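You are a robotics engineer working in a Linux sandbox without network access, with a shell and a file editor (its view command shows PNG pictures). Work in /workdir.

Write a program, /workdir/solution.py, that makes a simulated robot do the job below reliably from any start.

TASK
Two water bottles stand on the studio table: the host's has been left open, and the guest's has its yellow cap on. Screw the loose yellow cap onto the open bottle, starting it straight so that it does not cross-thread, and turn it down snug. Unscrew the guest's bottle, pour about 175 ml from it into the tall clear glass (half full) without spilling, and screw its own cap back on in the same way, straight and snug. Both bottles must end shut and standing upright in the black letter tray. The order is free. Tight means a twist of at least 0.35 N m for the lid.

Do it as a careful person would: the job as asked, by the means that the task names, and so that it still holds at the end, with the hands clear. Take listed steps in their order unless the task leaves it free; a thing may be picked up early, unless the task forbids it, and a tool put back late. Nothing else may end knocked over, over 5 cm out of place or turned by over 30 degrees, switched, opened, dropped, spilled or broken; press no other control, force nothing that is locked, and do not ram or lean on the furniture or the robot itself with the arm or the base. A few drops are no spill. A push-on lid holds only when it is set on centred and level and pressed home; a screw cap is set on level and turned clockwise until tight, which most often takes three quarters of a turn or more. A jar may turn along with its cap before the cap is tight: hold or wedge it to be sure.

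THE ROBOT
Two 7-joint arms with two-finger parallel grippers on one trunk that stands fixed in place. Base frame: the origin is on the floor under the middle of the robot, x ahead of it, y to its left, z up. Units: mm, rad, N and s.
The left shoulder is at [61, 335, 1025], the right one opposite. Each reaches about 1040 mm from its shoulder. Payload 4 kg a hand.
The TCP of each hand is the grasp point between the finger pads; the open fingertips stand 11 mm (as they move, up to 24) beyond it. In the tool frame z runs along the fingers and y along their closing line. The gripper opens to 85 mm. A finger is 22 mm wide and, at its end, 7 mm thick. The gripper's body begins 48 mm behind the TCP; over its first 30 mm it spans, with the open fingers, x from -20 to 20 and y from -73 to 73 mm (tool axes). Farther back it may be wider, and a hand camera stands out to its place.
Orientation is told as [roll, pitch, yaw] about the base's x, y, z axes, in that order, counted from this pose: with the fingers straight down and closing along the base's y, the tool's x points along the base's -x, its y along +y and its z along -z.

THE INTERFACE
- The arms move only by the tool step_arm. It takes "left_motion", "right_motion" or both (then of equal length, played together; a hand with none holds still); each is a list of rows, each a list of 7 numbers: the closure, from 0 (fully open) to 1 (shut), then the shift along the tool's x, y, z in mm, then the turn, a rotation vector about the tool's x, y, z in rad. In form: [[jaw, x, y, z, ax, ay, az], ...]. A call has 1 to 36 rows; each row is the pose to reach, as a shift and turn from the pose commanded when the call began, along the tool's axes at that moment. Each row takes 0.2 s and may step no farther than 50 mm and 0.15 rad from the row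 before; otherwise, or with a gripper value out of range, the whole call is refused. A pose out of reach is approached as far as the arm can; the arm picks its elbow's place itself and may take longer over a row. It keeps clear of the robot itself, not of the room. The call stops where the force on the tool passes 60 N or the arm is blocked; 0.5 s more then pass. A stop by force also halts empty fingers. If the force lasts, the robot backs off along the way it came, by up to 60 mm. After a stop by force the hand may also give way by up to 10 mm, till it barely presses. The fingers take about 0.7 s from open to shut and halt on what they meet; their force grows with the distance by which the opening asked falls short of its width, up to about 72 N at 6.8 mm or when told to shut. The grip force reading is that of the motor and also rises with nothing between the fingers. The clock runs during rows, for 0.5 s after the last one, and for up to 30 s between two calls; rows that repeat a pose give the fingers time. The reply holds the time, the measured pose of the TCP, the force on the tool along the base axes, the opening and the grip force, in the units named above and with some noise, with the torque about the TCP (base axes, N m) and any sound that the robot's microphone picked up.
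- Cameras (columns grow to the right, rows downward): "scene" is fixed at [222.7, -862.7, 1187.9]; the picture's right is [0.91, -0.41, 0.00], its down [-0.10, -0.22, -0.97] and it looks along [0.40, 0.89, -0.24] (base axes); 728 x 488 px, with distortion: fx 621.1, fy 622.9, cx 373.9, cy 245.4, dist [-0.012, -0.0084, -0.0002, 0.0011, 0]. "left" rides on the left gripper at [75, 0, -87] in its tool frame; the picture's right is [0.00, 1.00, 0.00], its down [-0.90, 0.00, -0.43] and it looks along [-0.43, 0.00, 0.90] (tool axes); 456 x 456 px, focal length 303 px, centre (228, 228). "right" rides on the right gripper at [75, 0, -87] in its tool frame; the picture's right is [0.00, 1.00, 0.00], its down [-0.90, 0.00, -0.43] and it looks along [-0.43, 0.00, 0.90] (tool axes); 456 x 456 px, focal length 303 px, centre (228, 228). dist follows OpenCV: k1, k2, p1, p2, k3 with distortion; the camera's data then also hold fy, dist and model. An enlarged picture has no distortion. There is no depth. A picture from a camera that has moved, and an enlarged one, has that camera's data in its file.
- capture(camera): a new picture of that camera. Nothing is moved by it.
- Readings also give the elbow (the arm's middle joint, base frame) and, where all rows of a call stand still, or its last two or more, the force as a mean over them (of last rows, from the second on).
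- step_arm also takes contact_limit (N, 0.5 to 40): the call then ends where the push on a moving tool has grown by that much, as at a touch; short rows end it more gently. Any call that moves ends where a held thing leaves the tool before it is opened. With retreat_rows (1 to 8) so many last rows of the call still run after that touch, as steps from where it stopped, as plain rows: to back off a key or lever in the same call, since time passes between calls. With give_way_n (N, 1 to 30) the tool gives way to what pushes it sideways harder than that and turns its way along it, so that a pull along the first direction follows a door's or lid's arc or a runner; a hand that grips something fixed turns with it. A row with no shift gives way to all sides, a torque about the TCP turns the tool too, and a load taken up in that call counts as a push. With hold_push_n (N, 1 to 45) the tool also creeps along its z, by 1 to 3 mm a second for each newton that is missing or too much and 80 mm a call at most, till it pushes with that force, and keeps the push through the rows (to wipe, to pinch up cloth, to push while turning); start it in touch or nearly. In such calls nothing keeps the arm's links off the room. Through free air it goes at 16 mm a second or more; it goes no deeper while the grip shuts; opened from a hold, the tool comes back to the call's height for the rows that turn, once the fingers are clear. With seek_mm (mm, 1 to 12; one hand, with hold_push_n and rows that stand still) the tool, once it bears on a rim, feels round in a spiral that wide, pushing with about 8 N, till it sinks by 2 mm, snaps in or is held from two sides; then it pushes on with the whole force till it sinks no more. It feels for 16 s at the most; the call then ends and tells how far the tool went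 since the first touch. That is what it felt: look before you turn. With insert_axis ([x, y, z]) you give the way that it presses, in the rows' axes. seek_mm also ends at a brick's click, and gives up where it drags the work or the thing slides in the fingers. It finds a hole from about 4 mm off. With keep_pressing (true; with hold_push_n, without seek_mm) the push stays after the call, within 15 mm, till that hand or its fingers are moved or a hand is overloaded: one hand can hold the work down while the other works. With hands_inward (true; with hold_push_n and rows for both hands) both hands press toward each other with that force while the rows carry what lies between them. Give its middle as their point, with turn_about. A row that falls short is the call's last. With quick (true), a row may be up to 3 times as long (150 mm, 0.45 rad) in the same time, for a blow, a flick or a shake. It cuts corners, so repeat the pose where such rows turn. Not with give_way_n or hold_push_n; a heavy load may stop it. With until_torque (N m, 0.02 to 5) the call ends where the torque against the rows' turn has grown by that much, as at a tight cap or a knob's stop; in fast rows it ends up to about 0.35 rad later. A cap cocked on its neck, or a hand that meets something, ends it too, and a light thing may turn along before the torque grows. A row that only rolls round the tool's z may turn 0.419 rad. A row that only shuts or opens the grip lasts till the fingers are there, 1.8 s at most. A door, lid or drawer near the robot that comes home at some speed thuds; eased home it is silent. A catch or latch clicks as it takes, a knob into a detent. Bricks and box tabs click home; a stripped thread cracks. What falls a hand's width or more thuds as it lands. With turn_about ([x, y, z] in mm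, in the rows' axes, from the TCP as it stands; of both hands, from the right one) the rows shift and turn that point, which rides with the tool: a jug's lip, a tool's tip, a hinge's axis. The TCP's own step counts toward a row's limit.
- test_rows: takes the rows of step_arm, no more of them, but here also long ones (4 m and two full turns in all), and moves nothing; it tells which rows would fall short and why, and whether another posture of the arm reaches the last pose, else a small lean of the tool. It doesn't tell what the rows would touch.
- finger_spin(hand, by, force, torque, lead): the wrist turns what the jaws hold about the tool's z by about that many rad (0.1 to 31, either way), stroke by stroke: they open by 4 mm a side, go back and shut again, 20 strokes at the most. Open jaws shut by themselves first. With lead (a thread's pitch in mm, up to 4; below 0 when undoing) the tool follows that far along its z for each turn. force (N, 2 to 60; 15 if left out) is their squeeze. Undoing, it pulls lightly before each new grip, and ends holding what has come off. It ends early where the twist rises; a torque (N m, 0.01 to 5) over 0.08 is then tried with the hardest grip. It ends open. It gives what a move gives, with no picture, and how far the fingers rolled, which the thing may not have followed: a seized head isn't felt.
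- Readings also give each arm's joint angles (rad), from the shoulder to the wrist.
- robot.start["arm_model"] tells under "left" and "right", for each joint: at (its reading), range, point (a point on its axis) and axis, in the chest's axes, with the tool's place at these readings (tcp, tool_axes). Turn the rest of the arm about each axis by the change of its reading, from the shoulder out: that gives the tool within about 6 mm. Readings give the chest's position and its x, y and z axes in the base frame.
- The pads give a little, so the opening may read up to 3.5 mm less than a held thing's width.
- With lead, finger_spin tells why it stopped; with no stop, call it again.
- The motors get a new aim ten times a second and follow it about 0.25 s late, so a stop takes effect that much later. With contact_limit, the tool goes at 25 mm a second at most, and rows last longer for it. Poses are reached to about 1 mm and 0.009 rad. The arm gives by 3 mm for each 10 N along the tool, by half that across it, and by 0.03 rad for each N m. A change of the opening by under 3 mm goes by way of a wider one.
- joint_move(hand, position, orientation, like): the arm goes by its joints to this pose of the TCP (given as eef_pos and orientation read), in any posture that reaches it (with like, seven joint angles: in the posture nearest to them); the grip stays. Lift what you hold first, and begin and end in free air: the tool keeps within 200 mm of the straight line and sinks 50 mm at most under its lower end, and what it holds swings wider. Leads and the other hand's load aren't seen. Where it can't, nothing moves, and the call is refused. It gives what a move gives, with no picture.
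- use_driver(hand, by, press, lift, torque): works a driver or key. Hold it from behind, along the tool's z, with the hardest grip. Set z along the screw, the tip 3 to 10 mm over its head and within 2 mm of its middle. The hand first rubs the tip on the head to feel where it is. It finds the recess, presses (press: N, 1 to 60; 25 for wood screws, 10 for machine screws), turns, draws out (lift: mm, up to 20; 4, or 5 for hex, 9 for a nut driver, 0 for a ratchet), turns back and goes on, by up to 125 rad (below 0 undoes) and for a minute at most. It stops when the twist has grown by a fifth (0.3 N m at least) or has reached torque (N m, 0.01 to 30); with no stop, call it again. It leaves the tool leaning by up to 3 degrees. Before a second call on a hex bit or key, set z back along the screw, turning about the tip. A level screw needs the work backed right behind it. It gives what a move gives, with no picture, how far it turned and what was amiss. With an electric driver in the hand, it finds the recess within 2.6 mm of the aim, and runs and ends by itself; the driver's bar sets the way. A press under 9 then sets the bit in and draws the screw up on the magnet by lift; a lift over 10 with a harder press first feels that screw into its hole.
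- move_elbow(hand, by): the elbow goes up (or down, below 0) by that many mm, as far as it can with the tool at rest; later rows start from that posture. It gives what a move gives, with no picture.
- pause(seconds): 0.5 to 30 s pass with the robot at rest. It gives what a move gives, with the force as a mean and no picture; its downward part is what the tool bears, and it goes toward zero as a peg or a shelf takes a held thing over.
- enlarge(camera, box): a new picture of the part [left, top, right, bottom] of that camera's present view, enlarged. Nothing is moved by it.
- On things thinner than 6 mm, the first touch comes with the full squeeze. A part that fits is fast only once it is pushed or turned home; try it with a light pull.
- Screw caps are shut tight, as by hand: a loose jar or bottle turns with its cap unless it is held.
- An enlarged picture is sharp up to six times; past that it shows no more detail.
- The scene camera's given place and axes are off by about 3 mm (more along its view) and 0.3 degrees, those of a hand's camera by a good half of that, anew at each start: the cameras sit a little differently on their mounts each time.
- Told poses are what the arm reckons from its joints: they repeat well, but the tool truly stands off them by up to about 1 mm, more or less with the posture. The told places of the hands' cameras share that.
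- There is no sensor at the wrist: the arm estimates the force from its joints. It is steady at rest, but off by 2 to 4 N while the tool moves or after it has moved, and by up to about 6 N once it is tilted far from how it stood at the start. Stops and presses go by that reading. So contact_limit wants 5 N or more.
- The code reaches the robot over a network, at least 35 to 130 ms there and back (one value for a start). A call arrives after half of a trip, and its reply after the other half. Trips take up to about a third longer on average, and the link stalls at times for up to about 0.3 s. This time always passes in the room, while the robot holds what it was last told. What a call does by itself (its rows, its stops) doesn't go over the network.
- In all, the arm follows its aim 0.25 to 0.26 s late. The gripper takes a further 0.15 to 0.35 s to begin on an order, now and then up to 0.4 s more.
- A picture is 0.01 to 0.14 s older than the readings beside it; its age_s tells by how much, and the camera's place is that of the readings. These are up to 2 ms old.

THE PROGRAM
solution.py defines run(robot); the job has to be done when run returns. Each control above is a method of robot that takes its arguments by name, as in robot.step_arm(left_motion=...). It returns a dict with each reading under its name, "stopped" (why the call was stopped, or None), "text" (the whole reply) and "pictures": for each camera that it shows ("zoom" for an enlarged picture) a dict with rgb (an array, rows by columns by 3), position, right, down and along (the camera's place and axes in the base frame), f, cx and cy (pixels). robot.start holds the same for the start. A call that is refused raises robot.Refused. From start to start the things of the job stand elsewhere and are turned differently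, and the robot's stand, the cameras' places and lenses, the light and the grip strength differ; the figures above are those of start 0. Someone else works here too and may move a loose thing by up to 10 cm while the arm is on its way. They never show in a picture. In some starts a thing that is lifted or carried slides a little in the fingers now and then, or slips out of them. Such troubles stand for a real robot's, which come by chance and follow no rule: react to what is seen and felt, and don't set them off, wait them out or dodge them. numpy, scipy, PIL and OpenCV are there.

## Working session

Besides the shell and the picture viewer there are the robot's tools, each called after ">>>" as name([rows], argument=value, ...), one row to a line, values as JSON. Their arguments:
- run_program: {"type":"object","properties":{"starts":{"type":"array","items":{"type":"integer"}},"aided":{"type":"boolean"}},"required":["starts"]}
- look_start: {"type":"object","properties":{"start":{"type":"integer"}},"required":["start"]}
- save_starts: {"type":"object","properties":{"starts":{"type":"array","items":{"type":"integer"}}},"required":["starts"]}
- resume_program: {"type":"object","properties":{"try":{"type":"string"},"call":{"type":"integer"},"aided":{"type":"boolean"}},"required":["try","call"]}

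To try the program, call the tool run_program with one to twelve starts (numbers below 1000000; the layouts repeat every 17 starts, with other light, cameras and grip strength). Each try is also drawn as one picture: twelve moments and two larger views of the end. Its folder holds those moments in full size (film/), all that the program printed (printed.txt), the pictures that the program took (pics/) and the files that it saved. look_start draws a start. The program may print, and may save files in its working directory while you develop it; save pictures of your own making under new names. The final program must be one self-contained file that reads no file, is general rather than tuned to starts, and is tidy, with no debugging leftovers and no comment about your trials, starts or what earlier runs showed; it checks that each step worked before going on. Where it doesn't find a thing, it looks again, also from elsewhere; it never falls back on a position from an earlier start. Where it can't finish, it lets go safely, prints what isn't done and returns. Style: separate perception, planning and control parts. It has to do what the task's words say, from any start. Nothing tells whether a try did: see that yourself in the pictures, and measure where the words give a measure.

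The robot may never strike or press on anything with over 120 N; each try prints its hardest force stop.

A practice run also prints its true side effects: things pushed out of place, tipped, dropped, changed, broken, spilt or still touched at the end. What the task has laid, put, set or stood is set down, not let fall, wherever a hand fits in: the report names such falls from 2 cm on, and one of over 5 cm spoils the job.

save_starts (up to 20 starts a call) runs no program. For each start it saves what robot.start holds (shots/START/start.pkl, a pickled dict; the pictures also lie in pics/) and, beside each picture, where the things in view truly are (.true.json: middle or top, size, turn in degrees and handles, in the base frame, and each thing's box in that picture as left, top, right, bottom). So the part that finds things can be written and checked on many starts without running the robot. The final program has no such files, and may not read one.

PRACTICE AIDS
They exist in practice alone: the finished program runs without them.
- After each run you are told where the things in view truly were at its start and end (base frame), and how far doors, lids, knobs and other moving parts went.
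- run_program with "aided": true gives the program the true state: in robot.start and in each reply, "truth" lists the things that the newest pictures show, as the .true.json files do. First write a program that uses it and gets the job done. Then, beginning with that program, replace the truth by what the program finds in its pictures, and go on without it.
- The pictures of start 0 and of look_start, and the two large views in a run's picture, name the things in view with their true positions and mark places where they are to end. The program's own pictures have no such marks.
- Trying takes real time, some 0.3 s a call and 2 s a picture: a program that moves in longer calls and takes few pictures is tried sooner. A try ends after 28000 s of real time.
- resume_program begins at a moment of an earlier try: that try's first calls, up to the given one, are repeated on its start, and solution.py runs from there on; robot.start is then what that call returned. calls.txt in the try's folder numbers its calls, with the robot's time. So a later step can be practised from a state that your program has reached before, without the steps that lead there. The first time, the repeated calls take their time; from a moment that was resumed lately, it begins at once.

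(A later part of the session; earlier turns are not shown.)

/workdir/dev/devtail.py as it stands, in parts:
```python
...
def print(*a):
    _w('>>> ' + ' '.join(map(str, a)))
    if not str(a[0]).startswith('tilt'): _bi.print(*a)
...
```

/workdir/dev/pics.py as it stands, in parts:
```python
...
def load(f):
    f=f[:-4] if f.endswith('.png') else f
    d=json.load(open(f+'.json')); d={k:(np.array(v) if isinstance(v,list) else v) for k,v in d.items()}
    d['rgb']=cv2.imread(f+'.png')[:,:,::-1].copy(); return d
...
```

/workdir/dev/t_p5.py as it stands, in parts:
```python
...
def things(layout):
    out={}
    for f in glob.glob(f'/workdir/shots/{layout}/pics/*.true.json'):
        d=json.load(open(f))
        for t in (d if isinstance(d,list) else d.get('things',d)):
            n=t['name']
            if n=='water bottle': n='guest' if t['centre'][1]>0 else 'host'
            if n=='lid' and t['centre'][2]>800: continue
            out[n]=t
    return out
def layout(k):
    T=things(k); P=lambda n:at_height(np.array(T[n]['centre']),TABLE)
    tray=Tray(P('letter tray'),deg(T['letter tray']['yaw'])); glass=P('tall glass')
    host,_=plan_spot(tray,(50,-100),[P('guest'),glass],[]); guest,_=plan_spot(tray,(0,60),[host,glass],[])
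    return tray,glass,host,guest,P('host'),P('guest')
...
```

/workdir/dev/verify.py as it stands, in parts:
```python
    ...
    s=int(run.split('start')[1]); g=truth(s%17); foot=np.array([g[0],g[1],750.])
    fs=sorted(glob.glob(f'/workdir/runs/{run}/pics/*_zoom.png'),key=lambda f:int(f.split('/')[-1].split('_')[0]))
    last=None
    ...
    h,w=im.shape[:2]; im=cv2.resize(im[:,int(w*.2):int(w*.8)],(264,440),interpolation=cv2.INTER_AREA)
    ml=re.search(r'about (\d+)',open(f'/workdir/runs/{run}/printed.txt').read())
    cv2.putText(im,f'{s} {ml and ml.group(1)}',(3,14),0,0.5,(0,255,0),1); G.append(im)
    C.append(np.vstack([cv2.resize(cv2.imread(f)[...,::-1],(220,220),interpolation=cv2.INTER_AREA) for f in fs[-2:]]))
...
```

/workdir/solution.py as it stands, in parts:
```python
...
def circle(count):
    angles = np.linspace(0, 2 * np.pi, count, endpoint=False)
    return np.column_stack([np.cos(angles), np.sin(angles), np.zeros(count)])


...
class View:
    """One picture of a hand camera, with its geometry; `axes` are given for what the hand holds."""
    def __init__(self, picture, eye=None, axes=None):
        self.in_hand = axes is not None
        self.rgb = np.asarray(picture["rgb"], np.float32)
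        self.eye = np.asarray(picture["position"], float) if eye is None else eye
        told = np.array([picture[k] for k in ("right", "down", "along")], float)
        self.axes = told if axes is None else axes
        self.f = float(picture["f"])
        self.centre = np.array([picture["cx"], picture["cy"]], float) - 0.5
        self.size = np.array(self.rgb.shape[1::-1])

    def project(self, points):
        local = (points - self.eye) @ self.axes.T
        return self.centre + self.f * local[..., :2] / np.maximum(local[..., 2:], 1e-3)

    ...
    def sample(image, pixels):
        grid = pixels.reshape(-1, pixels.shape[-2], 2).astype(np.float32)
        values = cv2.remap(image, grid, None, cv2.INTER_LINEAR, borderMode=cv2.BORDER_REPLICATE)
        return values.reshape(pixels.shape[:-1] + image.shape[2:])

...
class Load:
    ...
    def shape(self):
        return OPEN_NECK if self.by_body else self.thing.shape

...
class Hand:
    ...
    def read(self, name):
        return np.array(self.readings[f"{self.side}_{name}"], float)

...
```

View /tmp/g.png

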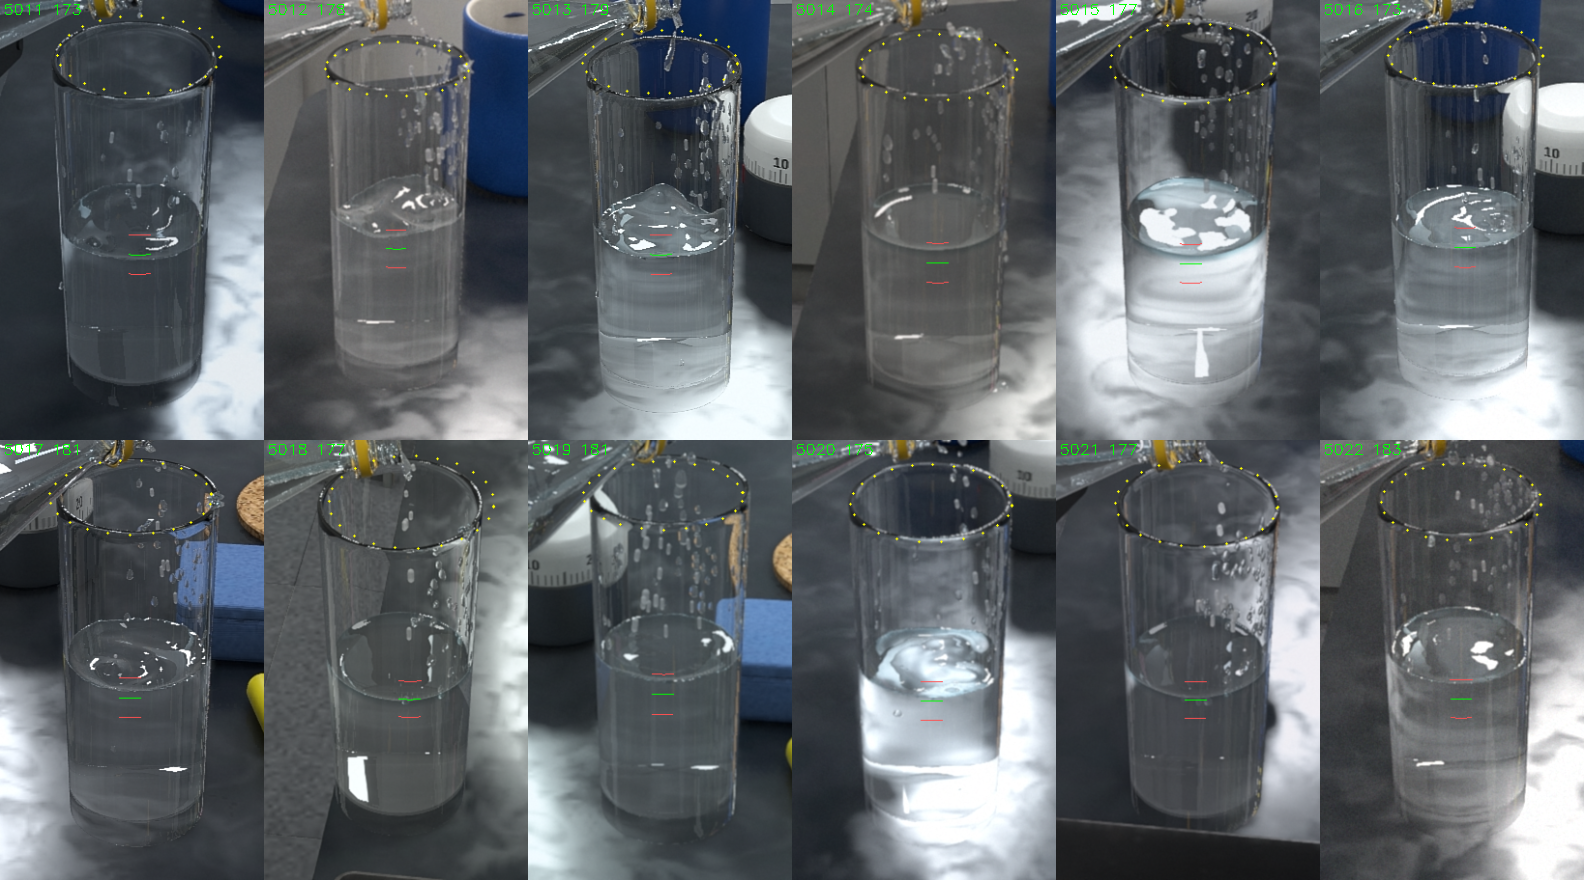

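View /tmp/c.png

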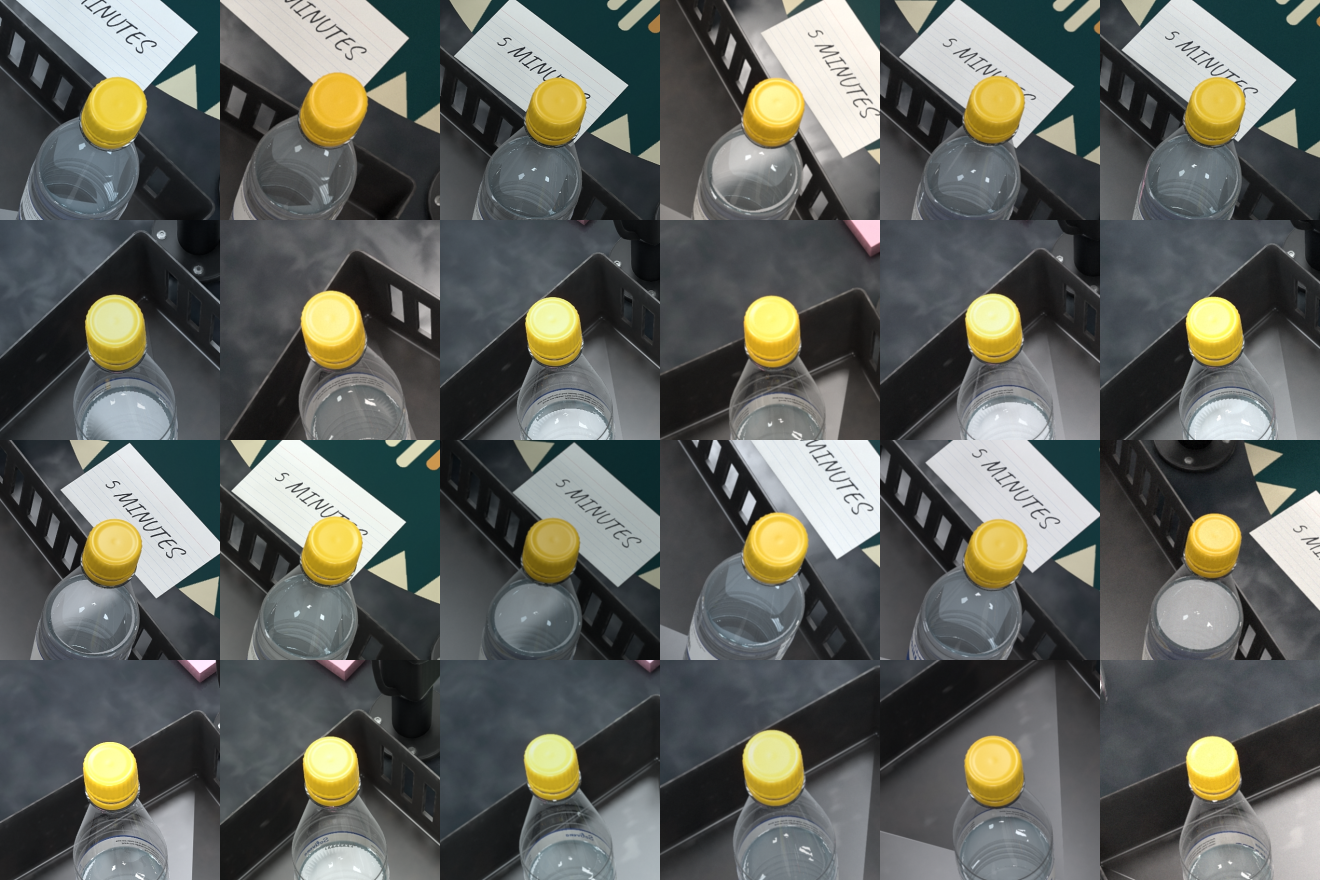

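View /workdir/runs/030_start5013/film.png

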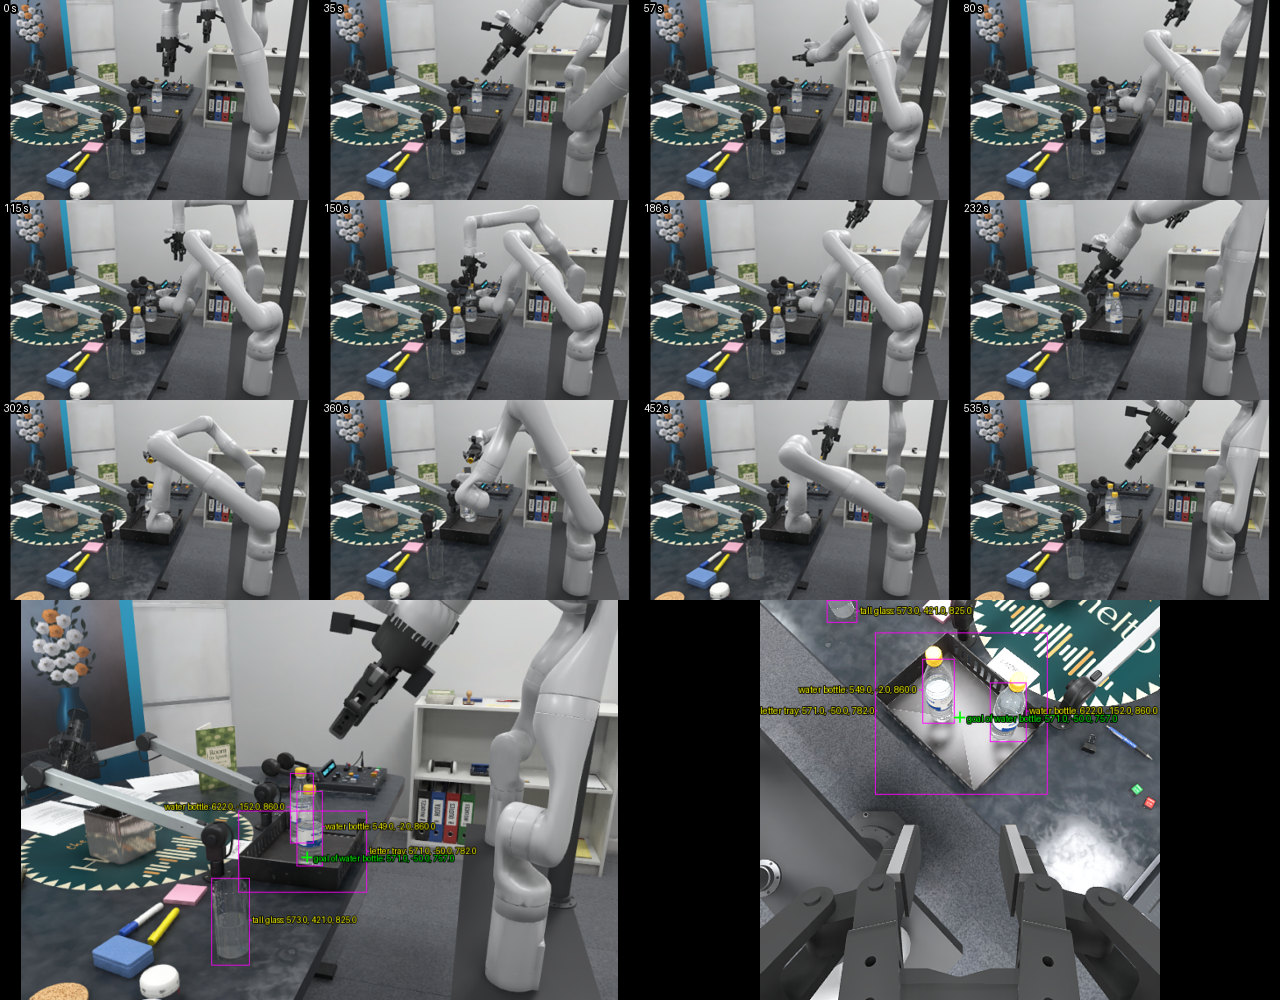

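```bash
cd /workdir/dev; cat > level2.py <<'EOF'
import sys,glob,json,re,numpy as np,cv2,pics
sys.path.insert(0,'/workdir')
import solution as S
from scipy.spatial.transform import Rotation
def truth(layout):
    for f in glob.glob(f'/workdir/shots/{layout}/pics/*.true.json'):
        d=json.load(open(f))
        for t in (d if isinstance(d,list) else d.get('things',d)):
            if t['name']=='tall glass': return np.array(t['centre'])
G=[]
for run in sys.argv[1:]:
    s=int(run.split('start')[1]); g=truth(s%17); foot=np.array([g[0],g[1],750.])
    fs=sorted(glob.glob(f'/workdir/runs/{run}/pics/*_zoom.png'),key=lambda f:int(f.split('/')[-1].split('_')[0]))
    L=[]
    for f in fs:
        p=pics.load(f); v=S.View(p); px=v.project(g); d=(g-v.eye)@v.axes[2]
        h,w=p['rgb'].shape[:2]
        if d>0 and np.abs(px-[w/2,h/2]).max()<0.15*w and 150<w*d/p['f']<330 and p['position'][1]<g[1]-200: L.append(v)
    v=L[-1]
    # turn the camera until the true rim lies on the rim that is drawn
    ring=foot+30.6*S.circle(120)+150*S.UP
    px=v.project(ring); c=px.mean(0); t=np.roll(px,-1,0)-np.roll(px,1,0); n=t[:,::-1]*[1,-1]; n/=np.linalg.norm(n,axis=1)[:,None]
    b=L[1] if len(L)>1 else L[0]
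    gy,gx=np.gradient(cv2.GaussianBlur(v.tone,(0,0),1.0)); best=(-1,None)
    for dx in np.arange(-30,30.1,0.5):
        for dy in np.arange(-20,20.1,0.5):
            sc=0
            for k in (-2,0,2):
                q=px+[dx,dy]+k*n
                sc+=np.minimum(np.abs(v.sample(gx,q)*n[:,0]+v.sample(gy,q)*n[:,1]),0.05).mean()
            if sc>best[0]: best=(sc,np.array([dx,dy]))
    sh=best[1]
    Z=2; im=cv2.resize(np.clip(v.rgb*1.2,0,255).astype(np.uint8),None,fx=Z,fy=Z,interpolation=cv2.INTER_CUBIC)
    P=lambda X:np.round((v.project(X)+sh+0.5)*Z-0.5).astype(np.int32)
    a0=np.arctan2(*(v.eye-foot)[1::-1])
    for ml,col in ((150,(255,80,80)),(175,(0,255,0)),(200,(255,80,80))):
        z=13+ml*1e3/(np.pi*29.3**2)
        for side in (0,np.pi):
            a=a0+side+np.linspace(-.15,.15,8)
            cv2.polylines(im,[P(foot+np.column_stack([29.3*np.cos(a),29.3*np.sin(a),np.full(8,z)]))],False,col,1)
    for q in P(ring[::5]): cv2.circle(im,tuple(int(x) for x in q),2,(255,255,0),-1)
    for q in P(foot+29.3*S.circle(24)+13*S.UP): cv2.circle(im,tuple(int(x) for x in q),2,(0,255,255),-1)
    h,w=im.shape[:2]; im=cv2.resize(im[:,int(w*.27):int(w*.73)],(400,870),interpolation=cv2.INTER_AREA)
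    ml=re.search(r'about (\d+)',open(f'/workdir/runs/{run}/printed.txt').read())
    cv2.putText(im,f'{s} {ml and ml.group(1)}',(3,18),0,0.6,(0,255,0),1); G.append(im); print(s,sh,len(L))
cv2.imwrite('/tmp/g2.png',np.hstack(G)[...,::-1])
EOF
python3 level2.py 030_start5012 030_start5014 030_start5019 030_start5022; rm -rf /workdir/__pycache__; grep -n -i -E "ml|volume|water" /workdir/shots/0/pics/*.true.json | cut -c1-300 | head
```

```text
5012 [ 0.5 -6.5] 5
5014 [-5.5 -5. ] 6
5019 [ 9. -5.] 5
5022 [-6.  -5.5] 6
/workdir/shots/0/pics/000_left.true.json:1:{"time_s": 0.0, "things": [{"name": "water bottle", "centre": [648.0, -359.0, 856.0], "size": [64.0, 64.0, 213.0], "yaw": 138.0, "tilt": 0, "foot_top_z": [750.0, 963.0]}, {"name": "letter tray", "centre": [570.0, -50.0, 782.0], "size": [255.0, 345.0, 65.0],
/workdir/shots/0/pics/000_right.true.json:1:{"time_s": 0.0, "things": [{"name": "water bottle", "centre": [648.0, -359.0, 856.0], "size": [64.0, 64.0, 213.0], "yaw": 138.0, "tilt": 0, "foot_top_z": [750.0, 963.0], "box": [98, 272, 152, 374]}, {"name": "letter tray", "centre": [570.0, -50.0, 782.0], 
/workdir/shots/0/pics/000_scene.true.json:1:{"time_s": 0.0, "things": [{"name": "water bottle", "centre": [648.0, -359.0, 856.0], "size": [64.0, 64.0, 213.0], "yaw": 138.0, "tilt": 0, "foot_top_z": [750.0, 963.0], "box": [506, 300, 570, 492]}, {"name": "letter tray", "centre": [570.0, -50.0, 782.0],
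```

View /tmp/g2.png

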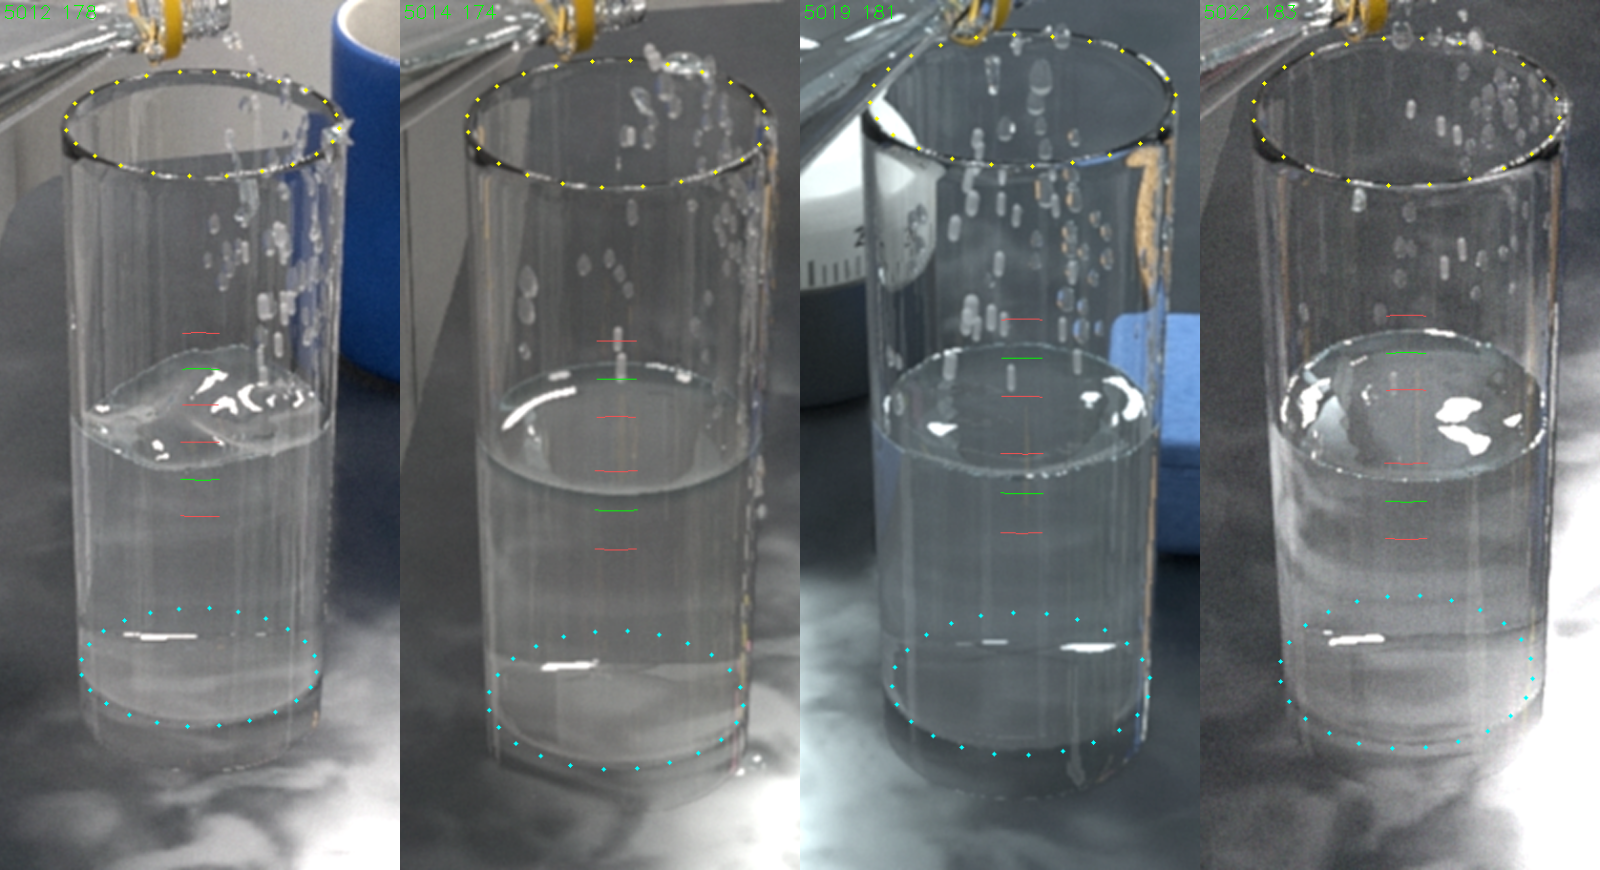

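```bash
cd /workdir/dev; cat > stream.py <<'EOF'
import sys,glob,json,re,numpy as np,cv2,pics
def truth(layout):
    for f in glob.glob(f'/workdir/shots/{layout}/pics/*.true.json'):
        d=json.load(open(f))
        for t in (d if isinstance(d,list) else d.get('things',d)):
            if t['name']=='tall glass': return np.array(t['centre'])
def proj(p,P):
    l=(P-np.array(p['position']))@np.array([p['right'],p['down'],p['along']]).T
    return np.array([p['cx'],p['cy']])-0.5+p['f']*l[...,:2]/l[...,2:], l[...,2]
R=[]
for run in sys.argv[1:]:
    s=int(run.split('start')[1]); g=truth(s%17)
    fs=sorted(glob.glob(f'/workdir/runs/{run}/pics/*_zoom.png'),key=lambda f:int(f.split('/')[-1].split('_')[0]))
    L=[]
    for f in fs:
        p=pics.load(f); px,d=proj(p,g); h,w=p['rgb'].shape[:2]
        if d>0 and np.abs(px-[w/2,h/2]).max()<0.15*w and 150<w*d/p['f']<330 and p['position'][1]<g[1]-200:
            im=np.clip(p['rgb'][:int(h*.55),int(w*.25):int(w*.75)]*1.3,0,255).astype(np.uint8)
            L.append(cv2.resize(im,(260,286),interpolation=cv2.INTER_AREA))
    L=(L[2:]+[L[0]*0]*3)[:3] if len(L)<5 else [L[2],L[3],L[-1]]
    cv2.putText(L[0],str(s),(3,14),0,0.5,(0,255,0),1); R.append(np.hstack(L))
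while len(R)%2: R.append(R[0]*0)
cv2.imwrite('/tmp/s.png',np.vstack([np.hstack(R[i:i+2]) for i in range(0,len(R),2)])[...,::-1])
EOF
python3 stream.py $(cd ../runs; ls -d 030_start* | head -10); grep -n "forward\|ahead = " /workdir/old/src_0*/p*.py /workdir/old/solution_0*.py 2>/dev/null | grep -v "forward = " | cut -c1-170 | head -40; ls /workdir/old /workdir/*.md /workdir/dev/*.md 2>/dev/null
```

```text
/workdir/old/src_013/p4_plan.py:187:    ahead = 3 + out * np.cos(angle) + up * np.sin(angle)
/workdir/old/src_013/p4_plan.py:196:    position = at_height(glass + 3 * forward, lip_z) - frame(angle) @ lip
/workdir/old/src_013/p6_job.py:295:        ahead = bearing(SHOULDERS["right"], bottle.foot)
/workdir/old/src_015/p4_plan.py:190:    ahead = 3 + out * np.cos(angle) + up * np.sin(angle)
/workdir/old/src_015/p4_plan.py:199:    position = at_height(glass + 3 * forward, lip_z) - frame(angle) @ lip
/workdir/old/src_017/p4_plan.py:172:    ahead = bearing(SHOULDERS["right"], foot)
/workdir/old/src_017/p4_plan.py:221:    ahead = 3 + out * np.cos(angle) + up * np.sin(angle)
/workdir/old/src_017/p4_plan.py:230:    position = at_height(glass + 3 * forward, lip_z) - frame(angle) @ lip
/workdir/old/src_018/p4_plan.py:179:    ahead = bearing(SHOULDERS[side], foot)
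/workdir/old/src_018/p4_plan.py:239:    ahead = 3 + out * np.cos(angle) + up * np.sin(angle)
/workdir/old/src_018/p4_plan.py:248:    position = at_height(glass + 3 * forward, lip_z) - frame(angle) @ lip
/workdir/old/src_020/p4_plan.py:183:    ahead = bearing(SHOULDERS[side], foot)
/workdir/old/src_020/p4_plan.py:244:    ahead = 3 + out * np.cos(angle) + up * np.sin(angle)
/workdir/old/src_020/p4_plan.py:253:    position = at_height(glass + 3 * forward, lip_z) - frame(angle) @ lip
/workdir/old/src_022/p4_plan.py:183:    ahead = bearing(SHOULDERS[side], foot)
/workdir/old/src_022/p4_plan.py:244:    ahead = 3 + out * np.cos(angle) + up * np.sin(angle)
/workdir/old/src_022/p4_plan.py:253:    position = at_height(glass + 3 * forward, lip_z) - frame(angle) @ lip
/workdir/old/src_026/p4_plan.py:183:    ahead = bearing(SHOULDERS[side], foot)
/workdir/old/src_026/p4_plan.py:244:    ahead = 3 + out * np.cos(angle) + up * np.sin(angle)
/workdir/old/src_026/p4_plan.py:253:    position = at_height(glass + 3 * forward, lip_z) - frame(angle) @ lip
/workdir/old/src_027/p4_plan.py:183:    ahead = bearing(SHOULDERS[side], foot)
/workdir/old/src_027/p4_plan.py:244:    ahead = 3 + out * np.cos(angle) + up * np.sin(angle)
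/workdir/old/src_027/p4_plan.py:253:    position = at_height(glass + 3 * forward, lip_z) - frame(angle) @ lip
/workdir/old/src_030/p4_plan.py:205:    ahead = bearing(SHOULDERS[side], foot)
/workdir/old/src_030/p4_plan.py:266:    ahead = 3 + out * np.cos(angle) + up * np.sin(angle)
/workdir/old/src_030/p4_plan.py:275:    position = at_height(glass + 3 * forward, lip_z) - frame(angle) @ lip
/workdir/old/solution_022.py:703:    ahead = bearing(SHOULDERS[side], foot)
/workdir/old/solution_022.py:764:    ahead = 3 + out * np.cos(angle) + up * np.sin(angle)
/workdir/old/solution_022.py:773:    position = at_height(glass + 3 * forward, lip_z) - frame(angle) @ lip
/workdir/old/solution_026.py:713:    ahead = bearing(SHOULDERS[side], foot)
/workdir/old/solution_026.py:774:    ahead = 3 + out * np.cos(angle) + up * np.sin(angle)
/workdir/old/solution_026.py:783:    position = at_height(glass + 3 * forward, lip_z) - frame(angle) @ lip
/workdir/old/solution_027.py:719:    ahead = bearing(SHOULDERS[side], foot)
/workdir/old/solution_027.py:780:    ahead = 3 + out * np.cos(angle) + up * np.sin(angle)
/workdir/old/solution_027.py:789:    position = at_height(glass + 3 * forward, lip_z) - frame(angle) @ lip
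/workdir/old/solution_030.py:741:    ahead = bearing(SHOULDERS[side], foot)
/workdir/old/solution_030.py:802:    ahead = 3 + out * np.cos(angle) + up * np.sin(angle)
/workdir/old/solution_030.py:811:    position = at_height(glass + 3 * forward, lip_z) - frame(angle) @ lip

/workdir/old:
solution_022.py
solution_026.py
solution_027.py
solution_030.py
src_013
src_015
src_017
src_018
src_020
src_022
src_026
src_027
src_030
```

View /tmp/s.png

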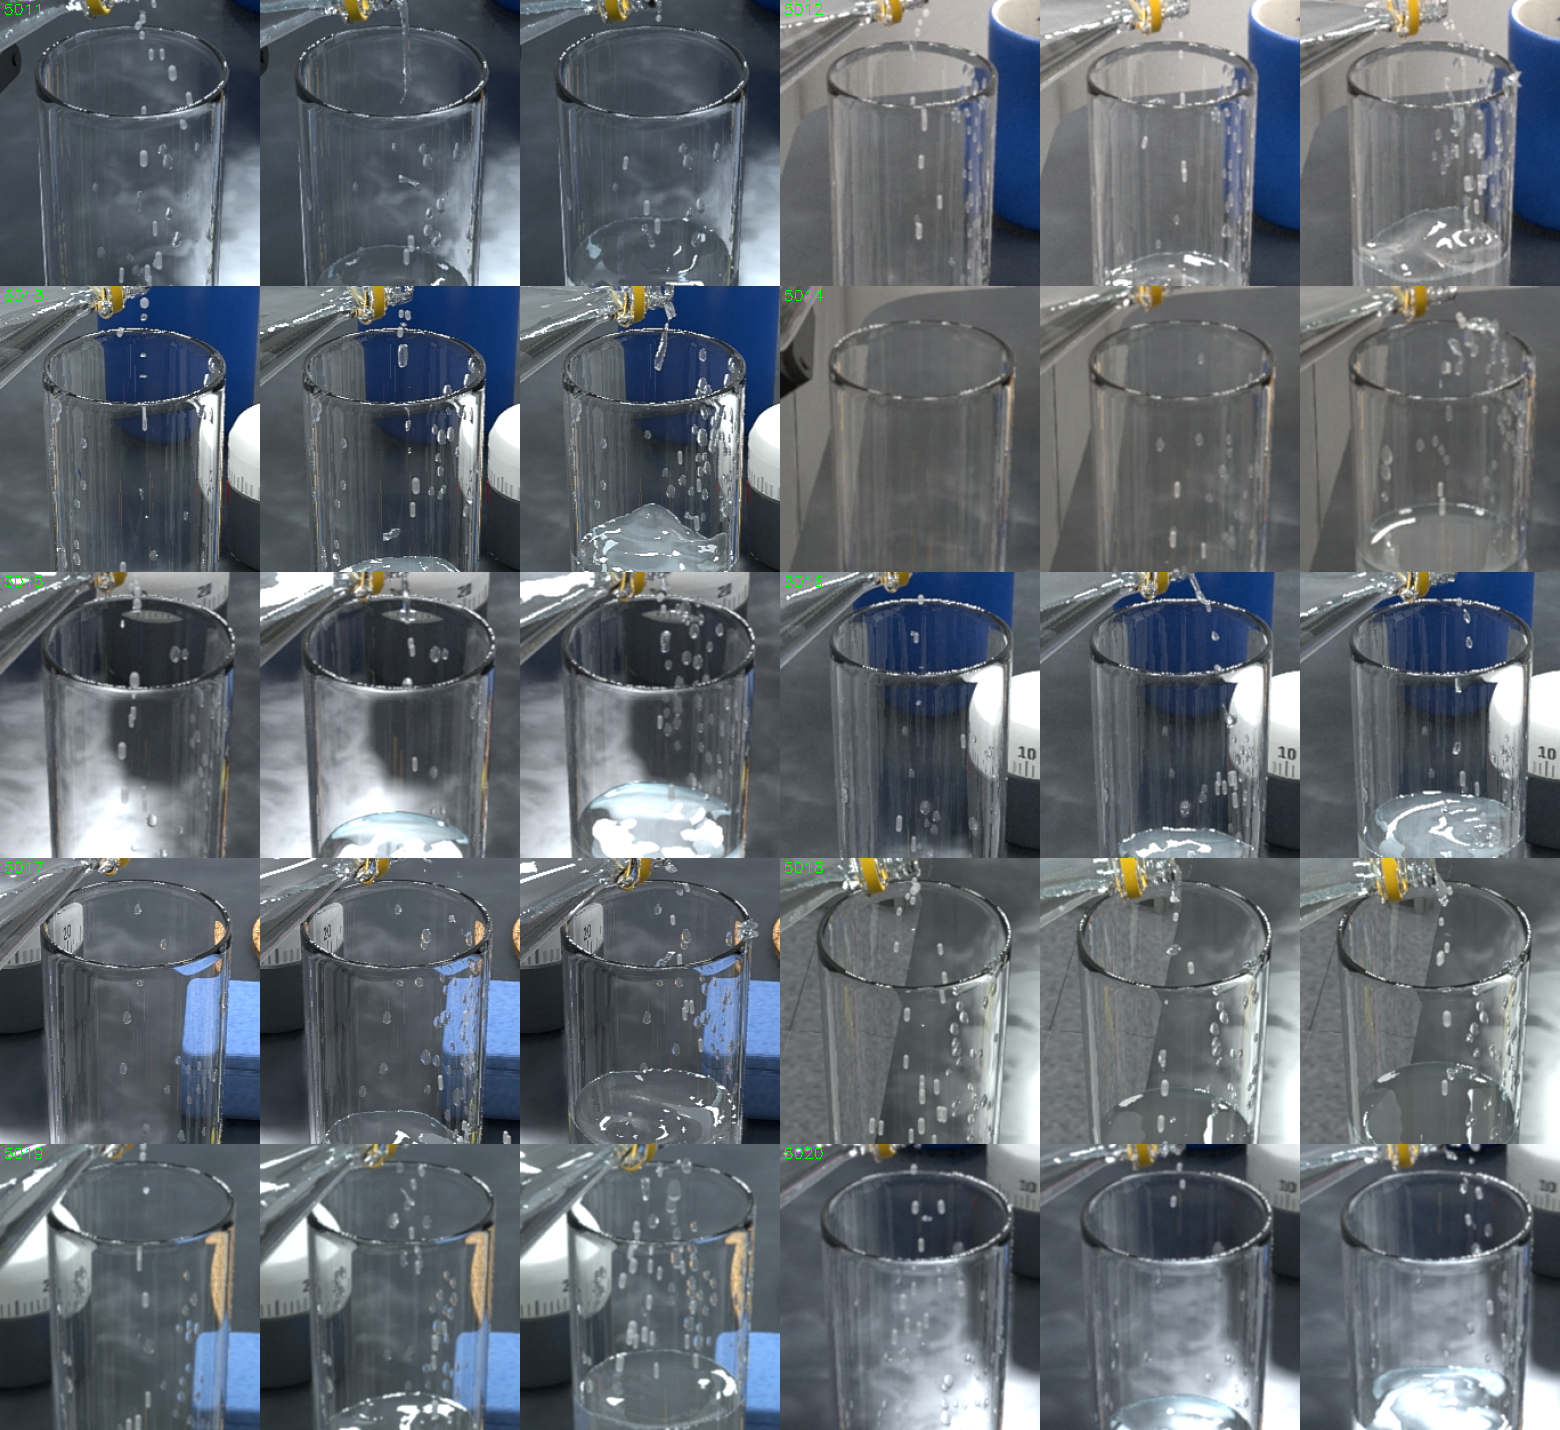

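```bash
cd /workdir; grep -h -i -o -E "side effects:[^;]*;" runs/*/report* 2>/dev/null | sort | uniq -c | head; ls runs/030_start5014
```

```text
calls.txt
film
film.png
pics
printed.txt
solution.py
```

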